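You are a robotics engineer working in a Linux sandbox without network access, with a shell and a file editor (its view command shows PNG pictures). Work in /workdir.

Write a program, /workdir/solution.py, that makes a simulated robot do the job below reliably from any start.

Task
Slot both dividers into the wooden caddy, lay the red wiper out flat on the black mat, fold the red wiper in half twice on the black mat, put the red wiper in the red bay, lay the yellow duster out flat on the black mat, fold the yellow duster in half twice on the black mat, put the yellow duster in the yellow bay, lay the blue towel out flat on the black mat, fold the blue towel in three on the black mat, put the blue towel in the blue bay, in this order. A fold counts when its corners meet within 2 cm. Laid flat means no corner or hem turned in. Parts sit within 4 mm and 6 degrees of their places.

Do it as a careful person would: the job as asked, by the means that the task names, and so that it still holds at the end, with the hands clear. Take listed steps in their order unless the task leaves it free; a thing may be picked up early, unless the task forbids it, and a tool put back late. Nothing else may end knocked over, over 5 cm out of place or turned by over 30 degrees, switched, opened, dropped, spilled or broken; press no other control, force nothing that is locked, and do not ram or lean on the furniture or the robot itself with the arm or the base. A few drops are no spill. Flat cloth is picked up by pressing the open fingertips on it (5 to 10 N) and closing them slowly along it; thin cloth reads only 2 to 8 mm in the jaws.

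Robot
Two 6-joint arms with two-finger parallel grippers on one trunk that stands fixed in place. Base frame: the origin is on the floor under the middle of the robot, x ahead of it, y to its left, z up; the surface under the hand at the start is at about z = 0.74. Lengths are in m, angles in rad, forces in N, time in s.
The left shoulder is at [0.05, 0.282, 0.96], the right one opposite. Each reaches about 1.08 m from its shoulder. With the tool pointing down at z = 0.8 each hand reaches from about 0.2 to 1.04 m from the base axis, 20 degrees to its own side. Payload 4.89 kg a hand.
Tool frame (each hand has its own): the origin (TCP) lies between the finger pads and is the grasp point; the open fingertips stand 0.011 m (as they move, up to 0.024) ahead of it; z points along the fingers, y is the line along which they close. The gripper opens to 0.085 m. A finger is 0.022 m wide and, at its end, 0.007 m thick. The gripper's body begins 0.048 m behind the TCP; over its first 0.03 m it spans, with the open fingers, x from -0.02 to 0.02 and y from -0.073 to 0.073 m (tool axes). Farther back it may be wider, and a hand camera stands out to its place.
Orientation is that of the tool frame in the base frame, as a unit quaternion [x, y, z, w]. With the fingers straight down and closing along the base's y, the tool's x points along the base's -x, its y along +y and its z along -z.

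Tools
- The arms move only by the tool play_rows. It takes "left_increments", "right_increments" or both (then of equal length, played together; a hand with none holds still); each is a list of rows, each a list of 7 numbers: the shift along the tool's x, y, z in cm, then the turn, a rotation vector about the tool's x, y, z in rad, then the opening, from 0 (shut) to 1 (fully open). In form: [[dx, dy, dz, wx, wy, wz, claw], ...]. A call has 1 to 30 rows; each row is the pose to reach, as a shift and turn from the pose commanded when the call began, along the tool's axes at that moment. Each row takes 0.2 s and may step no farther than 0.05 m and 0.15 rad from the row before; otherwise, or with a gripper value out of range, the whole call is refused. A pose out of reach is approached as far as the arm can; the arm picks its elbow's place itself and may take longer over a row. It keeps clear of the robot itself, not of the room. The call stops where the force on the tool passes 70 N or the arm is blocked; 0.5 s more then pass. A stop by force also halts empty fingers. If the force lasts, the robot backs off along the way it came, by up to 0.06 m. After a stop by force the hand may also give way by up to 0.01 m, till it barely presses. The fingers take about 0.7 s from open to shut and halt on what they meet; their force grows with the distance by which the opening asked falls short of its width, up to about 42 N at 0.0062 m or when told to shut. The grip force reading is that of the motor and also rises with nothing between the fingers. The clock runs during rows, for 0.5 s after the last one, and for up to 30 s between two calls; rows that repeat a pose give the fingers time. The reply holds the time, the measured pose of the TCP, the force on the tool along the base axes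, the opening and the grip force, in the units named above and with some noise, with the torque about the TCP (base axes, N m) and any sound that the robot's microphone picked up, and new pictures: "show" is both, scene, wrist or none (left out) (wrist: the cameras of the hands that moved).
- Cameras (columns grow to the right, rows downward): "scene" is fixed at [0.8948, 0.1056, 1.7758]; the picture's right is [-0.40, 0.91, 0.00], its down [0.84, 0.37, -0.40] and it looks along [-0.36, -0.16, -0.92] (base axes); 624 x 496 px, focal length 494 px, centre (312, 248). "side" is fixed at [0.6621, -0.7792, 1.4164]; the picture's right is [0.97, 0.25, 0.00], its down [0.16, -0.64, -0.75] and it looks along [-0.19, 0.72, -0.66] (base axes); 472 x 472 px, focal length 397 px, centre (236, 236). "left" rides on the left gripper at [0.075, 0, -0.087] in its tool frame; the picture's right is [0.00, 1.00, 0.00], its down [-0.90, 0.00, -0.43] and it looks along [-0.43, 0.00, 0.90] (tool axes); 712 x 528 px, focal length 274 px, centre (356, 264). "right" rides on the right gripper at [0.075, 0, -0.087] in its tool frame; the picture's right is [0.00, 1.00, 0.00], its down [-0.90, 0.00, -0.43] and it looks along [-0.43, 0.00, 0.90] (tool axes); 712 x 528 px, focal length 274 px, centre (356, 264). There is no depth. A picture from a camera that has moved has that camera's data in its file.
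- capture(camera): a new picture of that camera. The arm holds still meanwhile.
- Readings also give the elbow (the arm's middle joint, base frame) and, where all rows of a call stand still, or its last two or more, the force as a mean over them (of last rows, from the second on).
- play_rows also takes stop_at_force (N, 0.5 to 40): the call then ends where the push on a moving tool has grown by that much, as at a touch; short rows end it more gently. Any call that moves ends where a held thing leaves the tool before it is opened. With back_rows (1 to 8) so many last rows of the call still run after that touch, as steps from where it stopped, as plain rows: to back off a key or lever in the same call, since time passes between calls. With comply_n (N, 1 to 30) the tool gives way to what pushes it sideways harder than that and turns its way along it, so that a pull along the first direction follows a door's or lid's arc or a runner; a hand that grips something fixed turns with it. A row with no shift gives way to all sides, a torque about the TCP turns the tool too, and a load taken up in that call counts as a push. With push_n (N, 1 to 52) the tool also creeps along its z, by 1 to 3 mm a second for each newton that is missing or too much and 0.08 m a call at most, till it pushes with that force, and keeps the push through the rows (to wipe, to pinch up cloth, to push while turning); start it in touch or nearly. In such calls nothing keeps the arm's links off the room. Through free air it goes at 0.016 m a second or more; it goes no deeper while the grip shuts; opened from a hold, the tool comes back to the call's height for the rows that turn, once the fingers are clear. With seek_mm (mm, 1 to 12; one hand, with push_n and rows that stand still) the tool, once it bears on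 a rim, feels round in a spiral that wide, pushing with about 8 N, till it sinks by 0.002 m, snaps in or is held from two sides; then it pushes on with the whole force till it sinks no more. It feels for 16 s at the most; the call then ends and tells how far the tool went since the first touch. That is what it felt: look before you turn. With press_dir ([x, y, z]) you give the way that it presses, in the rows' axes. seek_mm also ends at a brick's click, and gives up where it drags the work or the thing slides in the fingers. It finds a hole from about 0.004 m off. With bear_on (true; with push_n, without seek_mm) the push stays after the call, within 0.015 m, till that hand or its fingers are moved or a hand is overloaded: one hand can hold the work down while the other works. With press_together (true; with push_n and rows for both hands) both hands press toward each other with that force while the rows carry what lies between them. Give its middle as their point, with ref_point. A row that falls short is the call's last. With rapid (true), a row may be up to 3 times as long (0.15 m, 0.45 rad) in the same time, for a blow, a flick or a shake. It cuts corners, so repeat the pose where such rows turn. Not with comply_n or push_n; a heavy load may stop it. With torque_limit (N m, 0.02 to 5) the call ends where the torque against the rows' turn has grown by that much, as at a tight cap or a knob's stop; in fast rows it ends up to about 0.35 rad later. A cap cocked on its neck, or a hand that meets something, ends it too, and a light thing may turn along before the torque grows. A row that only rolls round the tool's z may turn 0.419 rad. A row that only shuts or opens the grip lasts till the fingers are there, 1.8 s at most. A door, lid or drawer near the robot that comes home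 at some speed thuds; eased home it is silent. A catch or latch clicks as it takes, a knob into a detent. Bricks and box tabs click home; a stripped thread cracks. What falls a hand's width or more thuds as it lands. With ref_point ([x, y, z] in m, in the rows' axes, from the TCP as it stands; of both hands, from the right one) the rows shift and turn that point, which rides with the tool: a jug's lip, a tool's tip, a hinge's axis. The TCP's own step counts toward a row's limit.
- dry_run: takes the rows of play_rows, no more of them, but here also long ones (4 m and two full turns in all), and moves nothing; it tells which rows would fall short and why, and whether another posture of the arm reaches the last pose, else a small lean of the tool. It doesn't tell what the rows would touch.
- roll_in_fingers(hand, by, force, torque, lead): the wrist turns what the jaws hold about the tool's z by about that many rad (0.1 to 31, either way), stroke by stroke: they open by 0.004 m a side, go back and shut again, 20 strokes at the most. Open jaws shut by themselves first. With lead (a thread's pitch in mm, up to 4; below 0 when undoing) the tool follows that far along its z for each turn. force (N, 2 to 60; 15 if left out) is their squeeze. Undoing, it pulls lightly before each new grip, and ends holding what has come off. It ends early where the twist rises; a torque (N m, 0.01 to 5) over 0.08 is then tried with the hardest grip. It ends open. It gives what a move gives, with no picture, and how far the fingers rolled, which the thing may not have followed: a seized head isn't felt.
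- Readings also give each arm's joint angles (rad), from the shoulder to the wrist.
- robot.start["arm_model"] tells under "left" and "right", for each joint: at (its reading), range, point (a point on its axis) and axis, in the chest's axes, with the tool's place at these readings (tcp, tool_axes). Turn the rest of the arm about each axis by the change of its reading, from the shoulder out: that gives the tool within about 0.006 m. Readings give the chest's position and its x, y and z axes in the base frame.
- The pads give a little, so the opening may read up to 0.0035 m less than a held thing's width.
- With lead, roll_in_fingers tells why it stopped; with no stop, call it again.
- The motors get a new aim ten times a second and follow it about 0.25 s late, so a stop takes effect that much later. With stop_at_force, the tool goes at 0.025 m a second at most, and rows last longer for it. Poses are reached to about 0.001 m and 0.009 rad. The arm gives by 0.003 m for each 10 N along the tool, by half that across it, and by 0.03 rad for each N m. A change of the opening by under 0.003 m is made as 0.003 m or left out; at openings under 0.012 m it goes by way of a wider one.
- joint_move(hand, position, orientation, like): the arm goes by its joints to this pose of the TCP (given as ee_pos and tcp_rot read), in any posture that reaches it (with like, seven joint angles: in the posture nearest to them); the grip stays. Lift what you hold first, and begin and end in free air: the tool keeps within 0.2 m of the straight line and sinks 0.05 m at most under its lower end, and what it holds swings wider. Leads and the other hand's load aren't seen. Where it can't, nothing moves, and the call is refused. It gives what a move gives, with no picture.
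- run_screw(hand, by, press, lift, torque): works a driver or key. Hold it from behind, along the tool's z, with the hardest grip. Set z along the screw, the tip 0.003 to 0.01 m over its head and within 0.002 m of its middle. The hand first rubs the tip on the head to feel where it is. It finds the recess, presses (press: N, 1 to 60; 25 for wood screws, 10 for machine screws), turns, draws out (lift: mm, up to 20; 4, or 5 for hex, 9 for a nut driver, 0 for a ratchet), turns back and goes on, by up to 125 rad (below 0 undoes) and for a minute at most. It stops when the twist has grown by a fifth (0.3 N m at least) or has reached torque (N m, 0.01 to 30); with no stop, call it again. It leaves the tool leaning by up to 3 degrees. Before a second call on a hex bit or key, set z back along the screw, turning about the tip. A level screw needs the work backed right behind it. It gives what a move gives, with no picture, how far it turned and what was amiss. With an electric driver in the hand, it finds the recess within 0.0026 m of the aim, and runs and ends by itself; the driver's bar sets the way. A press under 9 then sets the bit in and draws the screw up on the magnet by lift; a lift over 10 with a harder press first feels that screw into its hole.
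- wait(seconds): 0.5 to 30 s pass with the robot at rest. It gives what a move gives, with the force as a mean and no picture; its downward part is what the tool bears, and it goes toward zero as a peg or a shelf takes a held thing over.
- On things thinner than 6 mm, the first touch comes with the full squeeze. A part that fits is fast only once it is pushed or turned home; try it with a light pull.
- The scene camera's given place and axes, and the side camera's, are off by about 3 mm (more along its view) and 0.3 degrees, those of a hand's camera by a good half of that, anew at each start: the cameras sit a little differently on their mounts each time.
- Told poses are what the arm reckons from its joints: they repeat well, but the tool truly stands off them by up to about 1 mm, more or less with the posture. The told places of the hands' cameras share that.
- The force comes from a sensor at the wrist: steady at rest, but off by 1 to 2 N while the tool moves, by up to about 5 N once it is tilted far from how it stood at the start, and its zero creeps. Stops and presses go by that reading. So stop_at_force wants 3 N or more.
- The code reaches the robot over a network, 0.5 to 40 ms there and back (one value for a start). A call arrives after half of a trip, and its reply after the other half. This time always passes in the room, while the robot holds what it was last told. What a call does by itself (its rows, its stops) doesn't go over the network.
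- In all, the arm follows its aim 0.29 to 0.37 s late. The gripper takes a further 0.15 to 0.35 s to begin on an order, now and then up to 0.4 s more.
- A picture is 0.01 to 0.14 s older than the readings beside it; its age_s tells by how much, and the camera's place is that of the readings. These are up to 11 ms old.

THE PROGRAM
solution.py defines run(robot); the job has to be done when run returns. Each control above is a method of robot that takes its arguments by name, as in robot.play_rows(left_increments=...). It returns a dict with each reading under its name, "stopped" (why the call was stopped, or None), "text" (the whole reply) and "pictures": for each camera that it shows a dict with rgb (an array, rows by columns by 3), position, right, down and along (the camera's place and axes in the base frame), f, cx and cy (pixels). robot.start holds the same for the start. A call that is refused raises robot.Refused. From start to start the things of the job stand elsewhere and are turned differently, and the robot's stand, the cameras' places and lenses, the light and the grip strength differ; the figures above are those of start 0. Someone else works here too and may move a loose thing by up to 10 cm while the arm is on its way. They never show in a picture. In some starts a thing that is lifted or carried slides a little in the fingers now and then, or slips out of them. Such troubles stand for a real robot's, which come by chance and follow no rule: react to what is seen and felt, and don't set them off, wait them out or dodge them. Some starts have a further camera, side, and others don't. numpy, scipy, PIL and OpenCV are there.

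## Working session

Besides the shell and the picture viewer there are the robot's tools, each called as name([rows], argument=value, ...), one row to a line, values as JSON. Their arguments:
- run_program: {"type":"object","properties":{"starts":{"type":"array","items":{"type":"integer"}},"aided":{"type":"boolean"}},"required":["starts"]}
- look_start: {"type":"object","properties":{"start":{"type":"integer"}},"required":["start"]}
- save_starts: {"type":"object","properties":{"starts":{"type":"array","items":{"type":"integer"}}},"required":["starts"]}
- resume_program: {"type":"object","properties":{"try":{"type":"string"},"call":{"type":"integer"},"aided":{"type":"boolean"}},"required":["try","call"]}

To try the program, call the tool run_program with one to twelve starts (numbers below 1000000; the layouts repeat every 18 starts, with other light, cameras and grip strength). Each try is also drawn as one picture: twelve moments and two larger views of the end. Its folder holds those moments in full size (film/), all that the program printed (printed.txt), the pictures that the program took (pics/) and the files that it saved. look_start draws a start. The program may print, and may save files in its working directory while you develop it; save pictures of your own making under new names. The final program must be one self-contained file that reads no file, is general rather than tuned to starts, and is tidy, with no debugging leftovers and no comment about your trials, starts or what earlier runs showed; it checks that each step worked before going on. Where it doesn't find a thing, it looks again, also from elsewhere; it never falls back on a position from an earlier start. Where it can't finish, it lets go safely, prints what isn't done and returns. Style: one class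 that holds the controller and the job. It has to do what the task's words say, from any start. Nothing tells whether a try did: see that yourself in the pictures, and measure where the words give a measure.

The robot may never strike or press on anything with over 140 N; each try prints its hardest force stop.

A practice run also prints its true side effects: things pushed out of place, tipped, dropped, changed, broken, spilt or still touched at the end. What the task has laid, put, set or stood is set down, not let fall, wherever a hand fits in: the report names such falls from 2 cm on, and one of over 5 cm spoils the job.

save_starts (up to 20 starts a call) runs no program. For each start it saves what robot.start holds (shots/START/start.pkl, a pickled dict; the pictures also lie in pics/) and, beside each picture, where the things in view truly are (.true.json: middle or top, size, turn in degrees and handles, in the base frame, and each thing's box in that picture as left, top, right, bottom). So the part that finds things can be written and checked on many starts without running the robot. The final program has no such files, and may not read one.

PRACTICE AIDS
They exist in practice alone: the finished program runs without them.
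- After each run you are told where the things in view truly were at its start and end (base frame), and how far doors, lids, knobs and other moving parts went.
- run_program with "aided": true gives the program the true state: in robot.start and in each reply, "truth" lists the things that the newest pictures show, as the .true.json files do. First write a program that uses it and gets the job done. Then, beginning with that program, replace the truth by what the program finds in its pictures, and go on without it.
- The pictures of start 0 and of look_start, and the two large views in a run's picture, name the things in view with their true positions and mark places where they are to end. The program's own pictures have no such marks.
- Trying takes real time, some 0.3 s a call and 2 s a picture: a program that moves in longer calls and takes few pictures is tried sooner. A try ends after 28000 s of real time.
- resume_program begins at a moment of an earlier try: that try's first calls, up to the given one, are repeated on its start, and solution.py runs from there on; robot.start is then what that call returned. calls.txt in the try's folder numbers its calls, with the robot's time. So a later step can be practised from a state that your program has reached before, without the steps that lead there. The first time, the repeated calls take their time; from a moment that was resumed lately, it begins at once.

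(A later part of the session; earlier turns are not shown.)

```bash
cd /workdir; ls; ls src dev; wc -l src/*.py
```

```text
dev
pics
runs
shots
solution.py
src
start0
dev:
all.py
base.py
core.py
crop.py
dbg.py
e1.py
e10.py
e11.py
e12.py
e13.py
e14.py
e15.py
e16.py
e17.py
e18.py
e2.py
e3.py
e4.py
e5.py
e6.py
e7.py
e8.py
e9.py
ed.py
folds.py
geo.py
hang.py
last.sh
m.png
m2.png
m_scene0.png
m_scene1.png
m_scene2.png
mont.py
p3_old.py
raw.py
rows.py
scans.py
show.py
spy.py
steady.py
sum.py
t1.py
tc.py
v.sh
x1.py
x2.py
x3.py
x4.py
x5.py
zoom.py

src:
build.py
dbg.py
e20.py
e21.py
e22.py
e24.py
e25.py
e29.py
e30.py
e31.py
e32.py
e33.py
e39.py
e41.py
e43.py
e45.py
e77.py
fake.py
nil.py
p0.py
p1.py
p2.py
p3.py
p4.py
p5.py
p6.py
p8.py
x21.py
x39.py
x43.py
x52.py
x54.py
x58.py
x60.py
x62.py
x66.py
x67.py
x68.py
x70.py
x71.py
x72.py
x75.py
     8 src/build.py
   122 src/dbg.py
     7 src/e20.py
    68 src/e21.py
     5 src/e22.py
    14 src/e24.py
    37 src/e25.py
     8 src/e29.py
    34 src/e30.py
    27 src/e31.py
    26 src/e32.py
    34 src/e33.py
    46 src/e39.py
    28 src/e41.py
     6 src/e43.py
     8 src/e45.py
    17 src/e77.py
    51 src/fake.py
     1 src/nil.py
   222 src/p0.py
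   157 src/p1.py
   207 src/p2.py
   147 src/p3.py
   123 src/p4.py
   198 src/p5.py
   136 src/p6.py
    19 src/p8.py
    52 src/x21.py
    27 src/x39.py
    75 src/x43.py
    28 src/x52.py
    42 src/x54.py
    53 src/x58.py
    23 src/x60.py
    11 src/x62.py
    57 src/x66.py
    41 src/x67.py
    19 src/x68.py
    17 src/x70.py
    19 src/x71.py
    34 src/x72.py
    32 src/x75.py
  2286 total
```

```bash
cd /workdir/src; cat p0.py p1.py
```

```text
"""Slot two dividers into a caddy, then lay out, fold and stow three cloths."""
import itertools

import cv2
import numpy as np
from scipy import ndimage
from scipy.spatial.transform import Rotation

HANDS = ("left", "right")
SIDE = {"left": 1, "right": -1}
OTHER = {"left": "right", "right": "left"}
BRISK = dict(step=0.07, turn=0.3, rapid=True)   # pace for moves through free air
SWING = 5                   # rows that one swing of a hanging cloth lasts; moves of that length leave it still
UP = np.array([0.0, 0.0, 1.0])
AHEAD = np.array([1.0, 0.0])
TABLE = 0.74                # height of the work surface
JAW = 0.085                 # full opening of a gripper
FINGERTIP = 0.024           # nearly shut fingertips stand this far ahead of the TCP
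MAT_SIZE, MAT_THICKNESS = 0.33, 0.004
PINCH = 0.04                # opening with which flat cloth is pinched up
HEM_INSET = 0.016           # a finger this far in from a hem stands fully on the cloth
NARROW = 0.013              # opening with which the fingertips press and wipe
CLOTHS = {"red": (0.255, 0.255), "yellow": (0.255, 0.255), "blue": (0.255, 0.28)}
LINES = ((0, 1), (1, 2), (2, 3), (3, 0), (0, 2), (1, 3))    # the hems and diagonals of a cloth, by their corners
COLOURS = {"red": (2, 15, 0.42), "yellow": (47, 11, 0.45), "blue": (216, 16, 0.3)}  # hue, its spread, least saturation

# The caddy in its own axes, x along its long sides. Boxes are (middle x, middle y, size x, size y).
CADDY = (0, 0, 0.394, 0.324)
PATCHES = {"red": (-0.095, 0.07, 0.158, 0.142), "yellow": (0.095, 0.07, 0.158, 0.142), "blue": (0, -0.085, 0.348, 0.11)}
SLOTS = {"long": (0, -0.016, 0.372, 0.006), "short": (0, 0.0695, 0.006, 0.163)}
FLOOR, POSTS, RIM = TABLE + 0.006, TABLE + 0.04, TABLE + 0.044
DIVIDER_HEIGHT, DIVIDER_TOP = 0.048, TABLE + 0.056      # the top of one that stands in the rest


class CaddyJob:
    """The controller and the job. A step that goes wrong raises RuntimeError and is tried again."""

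    def __init__(self, robot):
        self.robot = robot
        self.state = dict(robot.start)
        self.pos, self.rot, self.gap = {}, {}, {}   # what each hand was last told
        self.unsure = set()                         # hands whose aim the robot has changed by itself
        for hand in HANDS:
            self.pos[hand], self.rot[hand] = self.measured(hand)
            self.gap[hand] = min(JAW, self.opening(hand))
            self.gap[hand] *= self.gap[hand] > 0.012  #D
        self.mat = self.caddy = None
        self.casts = {}                             # each camera's colour cast
        self.missed = []                            # places where a pinch has just come up empty

    # ------------------------------------------------------------------ geometry

    @staticmethod
    def unit(v):
        return np.asarray(v, float) / max(np.linalg.norm(v), 1e-9)

    @staticmethod
    def distance(a, b):
        """Distance as seen from above."""
        return float(np.hypot(a[0] - b[0], a[1] - b[1]))

    @staticmethod
    def heading(v):
        return float(np.arctan2(v[1], v[0]))

    @staticmethod
    def toward(angle):
        return np.array([np.cos(angle), np.sin(angle)])

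    @staticmethod
    def left_of(v):
        return np.array([-v[1], v[0]])

    @staticmethod
    def wrap(angle, period=2 * np.pi):
        return (angle + period / 2) % period - period / 2

    @staticmethod
    def at(xy, z):
        return np.array([xy[0], xy[1], z], float)

    @staticmethod
    def spin(angle):
        return Rotation.from_rotvec(UP * angle)

    @staticmethod
    def down(yaw=0.0, pitch=0.0, roll=0.0):
        """Fingers down and closing across the heading yaw; pitch leans the wrist toward that heading."""
        return Rotation.from_euler("ZYX", [yaw, np.pi + pitch, roll])

    def yaw(self, rot):
        return self.wrap(self.heading(rot.apply([0, 1, 0])) - np.pi / 2)

    @staticmethod
    def retreat(gap):
        """How far the fingertips draw back as the fingers swing open."""
        return 0.057 - np.sqrt(0.057 ** 2 - (gap / 2 - 0.006) ** 2)

    def tips(self, xy, z, yaw, pitch=0.0, gap=None, lean=(0, 0)):
        """The waypoint that puts the lowest edge of the fingertips at height z over xy, the wrist tilted by lean."""
        rot = Rotation.from_rotvec(self.at(self.left_of(lean), 0)) * self.down(yaw, pitch)
        edge = np.abs(rot.as_matrix()[2, :2]) @ [0.011, 0.007 + (gap or 0) / 2]
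        return self.at(xy, z + edge) - rot.apply(UP * FINGERTIP), rot, gap

    # ------------------------------------------------------------------ the arms

    @staticmethod
    def arm_base(hand):
        return np.array([0.06, 0.42 * SIDE[hand], 0.96])

    def easy_yaw(self, hand, pos):
        """The yaw at which the last joint is in the middle of its range."""
        reach = np.asarray(pos[:2]) - self.arm_base(hand)[:2]
        return self.heading(reach) + SIDE[hand] * np.arcsin(min(1.0, 0.127 / np.linalg.norm(reach)))

    def unwound(self, hand, pos, yaw):
        middle = self.easy_yaw(hand, pos)
        return middle + self.wrap(yaw - middle)

    def within_twist(self, hand, pos, yaw):
        middle = self.easy_yaw(hand, pos)
        return float(np.clip(yaw, middle - 2.96, middle + 2.96))

    def wrist(self, hand, pos, rot):
        """The three wrist joints, from the tool inward."""
        outer = pos - rot.apply(UP * 0.242)
        normal = self.at(self.left_of(self.toward(self.easy_yaw(hand, outer))), 0)
        middle = outer - 0.1 * self.unit(np.cross(rot.apply(UP), normal))
        return outer, middle, middle + SIDE[hand] * 0.127 * normal

    def reaches(self, hand, pos, rot, *_):
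        outer, middle, inner = self.wrist(hand, pos, rot) - self.arm_base(hand)
        return np.linalg.norm(inner) < 0.805 and np.linalg.norm(outer) > 0.288 and min(middle[0], outer[0] - 0.05) > 0.06

    def clearance(self, poses):
        """The least room between the two hands and wrists, each taken as a set of balls."""
        hand_balls = (((0, 0.045, -0.055), 0.025), ((0, -0.045, -0.055), 0.025), ((0.075, 0, -0.095), 0.028),
                      ((-0.04, 0, -0.12), 0.03), ((0, 0, -0.12), 0.045), ((0, 0, -0.18), 0.045))
        balls = []
        for hand, (pos, rot, *_) in poses.items():
            outer, middle, inner = self.wrist(hand, pos, rot)
            balls.append([(pos + rot.apply(centre), radius) for centre, radius in hand_balls]
                         + [(outer, 0.055), (middle, 0.055), (middle + 0.3 * (middle - outer), 0.05), (inner, 0.06)])
        return min(np.linalg.norm(p - q) - r - s for (p, r), (q, s) in itertools.product(*balls))

    def measured(self, hand):
        return np.array(self.state[hand + "_ee_pos"]), Rotation.from_quat(self.state[hand + "_tcp_rot"])

    def opening(self, hand):
        return self.state[hand + "_opening"]

    def force(self, hand):
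        return np.array(self.state[hand + "_wrist_force"])

    def holds(self, hand):
        return self.gap[hand] == 0 and self.opening(hand) > 0.001

    def play(self, paths, may_slip=False, **options):
        """Play rows given as (position, rotation, gap) in the base frame. True if they ended at a touch."""
        count = max(len(path) for path in paths.values())
        paths = {hand: list(path) + [path[-1]] * (count - len(path)) for hand, path in paths.items()}
        for first in range(0, max(count - 1, 1), 29):
            rows = {}
            for hand, path in paths.items():
                back = self.rot[hand].inv()
                rows[hand + "_increments"] = [
                    np.r_[100 * back.apply(pos - self.pos[hand]), (back * rot).as_rotvec(), min(gap / JAW, 1)].tolist()
                    for pos, rot, gap in path[first:first + 30]]
            self.state.update(self.robot.play_rows(**rows, **options))
            stopped, short = self.state["stopped"], False
            yielding = bool(stopped) or "push_n" in options
            for hand, path in paths.items():
                self.pos[hand], self.rot[hand], self.gap[hand] = path[:first + 30][-1]
                pos, rot = self.measured(hand)
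                shift, turn = np.linalg.norm(pos - self.pos[hand]), (rot * self.rot[hand].inv()).magnitude()
                short |= shift > 0.03 or turn > 0.14
                if yielding or hand in self.unsure or shift > 0.003:
                    self.pos[hand] = pos
                if turn > 0.03:
                    self.rot[hand] = rot
                (self.unsure.add if yielding else self.unsure.discard)(hand)
            if stopped and (may_slip if "left the tool" in stopped else "stop_at_force" in options):
                return True
            if stopped or (short and "push_n" not in options):
                raise RuntimeError(stopped or "a pose is out of reach")
        return False

    def move(self, routes, step=0.045, turn=0.135, beat=1, **options):
        """Take each hand through its waypoints (position, rotation, gap); what is left out or None stays.

        Each leg lasts a multiple of beat rows.
        """
        paths = {hand: [] for hand in routes}
        now = {hand: (self.pos[hand], self.rot[hand], self.gap[hand]) for hand in routes}
        for leg in range(max(len(route) for route in routes.values())):
            goal, turns, count = {}, {}, 1
            for hand, route in routes.items():
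                point = route[min(leg, len(route) - 1)]
                point = (*point, None, None) if isinstance(point, tuple) else (point, None, None)
                goal[hand] = tuple(old if new is None else new for old, new in zip(now[hand], point))
                (p0, r0, _), (p1, r1, _) = now[hand], goal[hand]
                angle = self.unwound(hand, p1, self.yaw(r1)) - self.unwound(hand, p0, self.yaw(r0))
                lean = ((self.spin(angle) * r0).inv() * r1).as_rotvec()
                turns[hand] = angle, lean
                count = max(count, np.linalg.norm(p1 - p0) / step, (abs(angle) + np.linalg.norm(lean)) / turn)
            for hand in routes:
                (p0, r0, _), (p1, _, gap), (angle, lean) = now[hand], goal[hand], turns[hand]
                paths[hand] += [(p0 + (p1 - p0) * f, self.spin(angle * f) * r0 * Rotation.from_rotvec(lean * f), gap)
                                for f in np.linspace(0, 1, beat * int(np.ceil(count / beat)) + 1)[1:]]
            now = goal
        return self.play(paths, **options)

    def go(self, hand, pos=None, rot=None, gap=None, **options):
        return self.move({hand: [(pos, rot, gap)]}, **options)

    def rise(self, hands=HANDS, height=0.1):
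        self.move({hand: [self.at(self.pos[hand], max(self.pos[hand][2], TABLE + height))] for hand in hands})

    def aside(self, hand):
        """Where a hand waits while the other one works over the mat."""
        return self.mat + [0.03, SIDE[hand] * 0.38, 0.27], self.down(), JAW

    # ------------------------------------------------------------------ seeing

    def picture(self, camera):
        """A new picture, freed of the colour cast that the grey table had in this camera's first one."""
        pic = self.robot.capture(camera=camera)["pictures"][camera]
        pic = dict(pic, rgb=np.float32(pic["rgb"]) / 255)
        if camera not in self.casts:
            pixels, cast = self.top_view(pic, np.array([0.62, 0, TABLE]), 0.28, 0.004).reshape(-1, 3), 1
            for _ in range(2):
                grey = pixels[(pixels / cast).min(1) > np.maximum(0.2, 0.72 * (pixels / cast).max(1))]
                if len(grey):
                    cast = np.median(grey[grey[:, 1] > 0.7 * np.percentile(grey[:, 1], 90)], axis=0)
                    cast /= cast.mean()
            self.casts[camera] = cast
        return dict(pic, rgb=pic["rgb"] / self.casts[camera])

    @staticmethod
    def project(pic, points):
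        rays = np.asarray(points, float) - pic["position"]
        depth = np.maximum(rays @ pic["along"], 1e-6)
        return np.stack([pic["cx"] - 0.5 + pic["f"] * (rays @ pic["right"]) / depth,
                         pic["cy"] - 0.5 + pic["f"] * (rays @ pic["down"]) / depth], -1).astype(np.float32)

    def sample(self, pic, points):
        """The colours (0 to 1) that a picture shows at a grid of points in space."""
        return cv2.remap(pic["rgb"], self.project(pic, points), None, cv2.INTER_LINEAR)

    def top_view(self, pic, centre, half, cell=0.001):
        """The level square around centre as seen from above; rows run along x and columns along y."""
        ticks = np.arange(-half, half + cell / 2, cell)
        return self.sample(pic, centre + np.stack(np.broadcast_arrays(ticks[:, None], ticks[None, :], 0), -1))

    @staticmethod
    def shades(view):
        """Hue, saturation and value of a view."""
        return cv2.split(cv2.cvtColor(cv2.GaussianBlur(view, (0, 0), 0.8), cv2.COLOR_RGB2HSV))

    def colour_mask(self, view, colour, least=None):
        hue, saturation, value = self.shades(view)
        middle, spread, usual = COLOURS[colour]
        return (np.abs(self.wrap(hue - middle, 360)) < spread) & (saturation > (least or usual)) & (value * saturation > 0.04)

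    @staticmethod
    def area(outline):
        following = np.roll(outline, -1, 0)
        return 0.5 * float(np.sum(outline[:, 0] * following[:, 1] - outline[:, 1] * following[:, 0]))

    def outlines(self, mask, centre, half, cell=0.001, least=0.002):
        """The blobs of a top view, largest first, each as an anticlockwise ring of points 1 mm apart."""
        mask = cv2.morphologyEx(mask.astype(np.uint8), cv2.MORPH_CLOSE, np.ones((3, 3), np.uint8))
        found = []
        for contour in cv2.findContours(mask, cv2.RETR_EXTERNAL, cv2.CHAIN_APPROX_NONE)[0]:
            if cv2.contourArea(contour) * cell ** 2 > least:
                ring = ndimage.gaussian_filter1d(contour[:, 0, ::-1] * cell + centre[:2] - half, 1, axis=0, mode="wrap")
                ring = np.vstack([ring, ring[:1]])
                run = np.r_[0, np.cumsum(np.linalg.norm(np.diff(ring, axis=0), axis=1))]
                ring = np.stack([np.interp(np.arange(0, run[-1], 0.001), run, column) for column in ring.T], 1)
                found.append(ring if self.area(ring) > 0 else ring[::-1])
        return sorted(found, key=self.area, reverse=True)

    @staticmethod
    def fit_line(points):
        """A point on the line through the points, and its direction from the first to the last."""
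        middle = points.mean(0)
        direction = np.linalg.svd(points - middle, full_matrices=False)[2][0]
        return middle, direction * np.sign(direction @ (points[-1] - points[0]) + 1e-12)

    @staticmethod
    def crossing(first, second):
        (p, u), (q, v) = first, second
        return p + u * np.linalg.lstsq(np.stack([u, -v], 1), q - p, rcond=None)[0][0]

    def fit_quad(self, outline):
        """The corners, anticlockwise, at which the four main sides of an outline would meet."""
        quad = cv2.boxPoints(cv2.minAreaRect((outline * 1000).astype(np.float32))).astype(float) / 1000
        quad = quad if self.area(quad) > 0 else quad[::-1]
        for band in (0.03, 0.008):
            lines = []
            for start, end in zip(quad, np.roll(quad, -1, 0)):
                along = self.unit(end - start)
                share = (outline - start) @ along / max(self.distance(start, end), 1e-6)
                near = (np.abs(share - 0.5) < 0.38) & (np.abs((outline - start) @ self.left_of(along)) < band)
                points = outline[near][np.argsort(share[near])]
                lines.append(self.fit_line(points) if len(points) > 20 else (start, along))
            quad = np.array([self.crossing(lines[i - 1], lines[i]) for i in range(4)])
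        return quad

    def facing(self, quad, heading):
        """A quad's corners, anticlockwise, such that its first side is the one that faces that heading."""
        outward = [self.unit(quad[i] + quad[(i + 1) % 4] - 2 * quad.mean(0)) @ self.toward(heading) for i in range(4)]
        return np.roll(quad, -int(np.argmax(outward)), 0)

    def straight_run(self, points):
        """How far a row of points runs on straight from its first one."""
        for count in range(12, len(points), 3):
            normal = self.left_of(self.unit(points[count] - points[0]))
            if np.abs((points[:count] - points[0]) @ normal).max() > 0.002 + 0.00003 * count:
                return count / 1000
        return len(points) / 1000

    def corners(self, outline):
        """The points of a cloth's outline. Their doubt is near 0 where they look like a corner lying free."""
        before, after = outline - np.roll(outline, 10, 0), np.roll(outline, -10, 0) - outline
        bend = np.arctan2(before[:, 0] * after[:, 1] - before[:, 1] * after[:, 0], np.sum(before * after, 1))
        found = []
        for index in np.flatnonzero((bend > 0.6) & (bend == ndimage.maximum_filter1d(bend, 21, mode="wrap"))):
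            arms = [outline[(index + way * np.arange(3, len(outline) // 2)) % len(outline)] for way in (1, -1)]
            runs = [self.straight_run(arm) for arm in arms]
            lines = [self.fit_line(arm[1:int(1000 * np.clip(run - 0.005, 0.022, 0.045))]) for arm, run in zip(arms, runs)]
            sides = [direction for _, direction in lines]
            angle = np.degrees(np.arccos(np.clip(sides[0] @ sides[1], -1, 1)))
            blunt = self.distance(self.crossing(*lines), outline[index])
            doubt = (abs(angle - 89) / 12 + min(max(blunt - 0.002, 0) / 0.003, 2)
                     + sum(max(0.06 - run, 0) / 0.025 for run in runs))
            found.append(dict(index=index, point=outline[index], sides=sides, runs=runs, angle=angle, doubt=doubt))
        return found

    def cloth_outline(self, pic, colour, around, half=0.33):
        """The outline of the cloth nearest to a place, or None. What is in the caddy or off the table is left out."""
        centre, cell = self.at(around, self.mat[2] + 0.002), half / 330
        view = self.top_view(pic, centre, half, cell)
        mask = np.uint8(self.colour_mask(view, colour))
        mask[:max(0, int((self.mat[0] - MAT_SIZE / 2 - 0.06 - centre[0] + half) / cell))] = 0
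        self.blank(mask, pic, centre, cell, np.add(CADDY, (0, 0, 0.01, 0.01)), (TABLE, RIM))
        found = [outline for outline in self.outlines(mask, centre, half, cell, least=0.004) if self.area(outline) < 0.09]
        self.view = view, centre[:2] - half, pic  #D
        return min(found, key=lambda outline: self.distance(outline.mean(0), around), default=None)

    def blank(self, mask, pic, centre, cell, box, heights):
        """Clear what a box of the caddy covers in the mask of a top view."""
        eye = pic["position"]
        corners = np.vstack([eye[:2] + (self.placed(self.caddy, self.box_corners(box)) - eye[:2])
                             * (eye[2] - centre[2]) / (eye[2] - z) for z in heights])
        cells = (corners - centre[:2])[:, ::-1] / cell + len(mask) / 2
        cv2.fillConvexPoly(mask, cv2.convexHull(np.int32(cells)), 0)

    def look_at_cloth(self, colour, eye=(0, 0, 0.32)):
        """Find a cloth, look straight down on it with the left hand and return its outline."""
        for shift in ((0, 0), (0.25, 0), (0.1, 0.3), (0.3, 0.3), (0.25, -0.15)):
            around = self.mat[:2] + shift
            for _ in range(3):
                pos = self.at(around, TABLE) + (eye if self.distance(around, self.mat) < 0.15 else UP * 0.26)
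                while not self.reaches("left", pos, self.down()) and pos[0] > 0.5:
                    pos[0] -= 0.02
                self.move({"left": [(pos, self.down(), JAW)] * 3, "right": [self.aside("right")]}, **BRISK)
                pic = self.picture("left")
                outline = self.cloth_outline(pic, colour, self.mat, 0.66)
                if outline is not None:
                    outline = self.cloth_outline(pic, colour, outline.mean(0))
                if outline is None:
                    break
                if self.distance(outline.mean(0), around) < 0.12:
                    self.draw(outline, colour)  #D
                    return outline
                around = outline.mean(0)
        raise RuntimeError(f"the {colour} cloth is not in sight")
```

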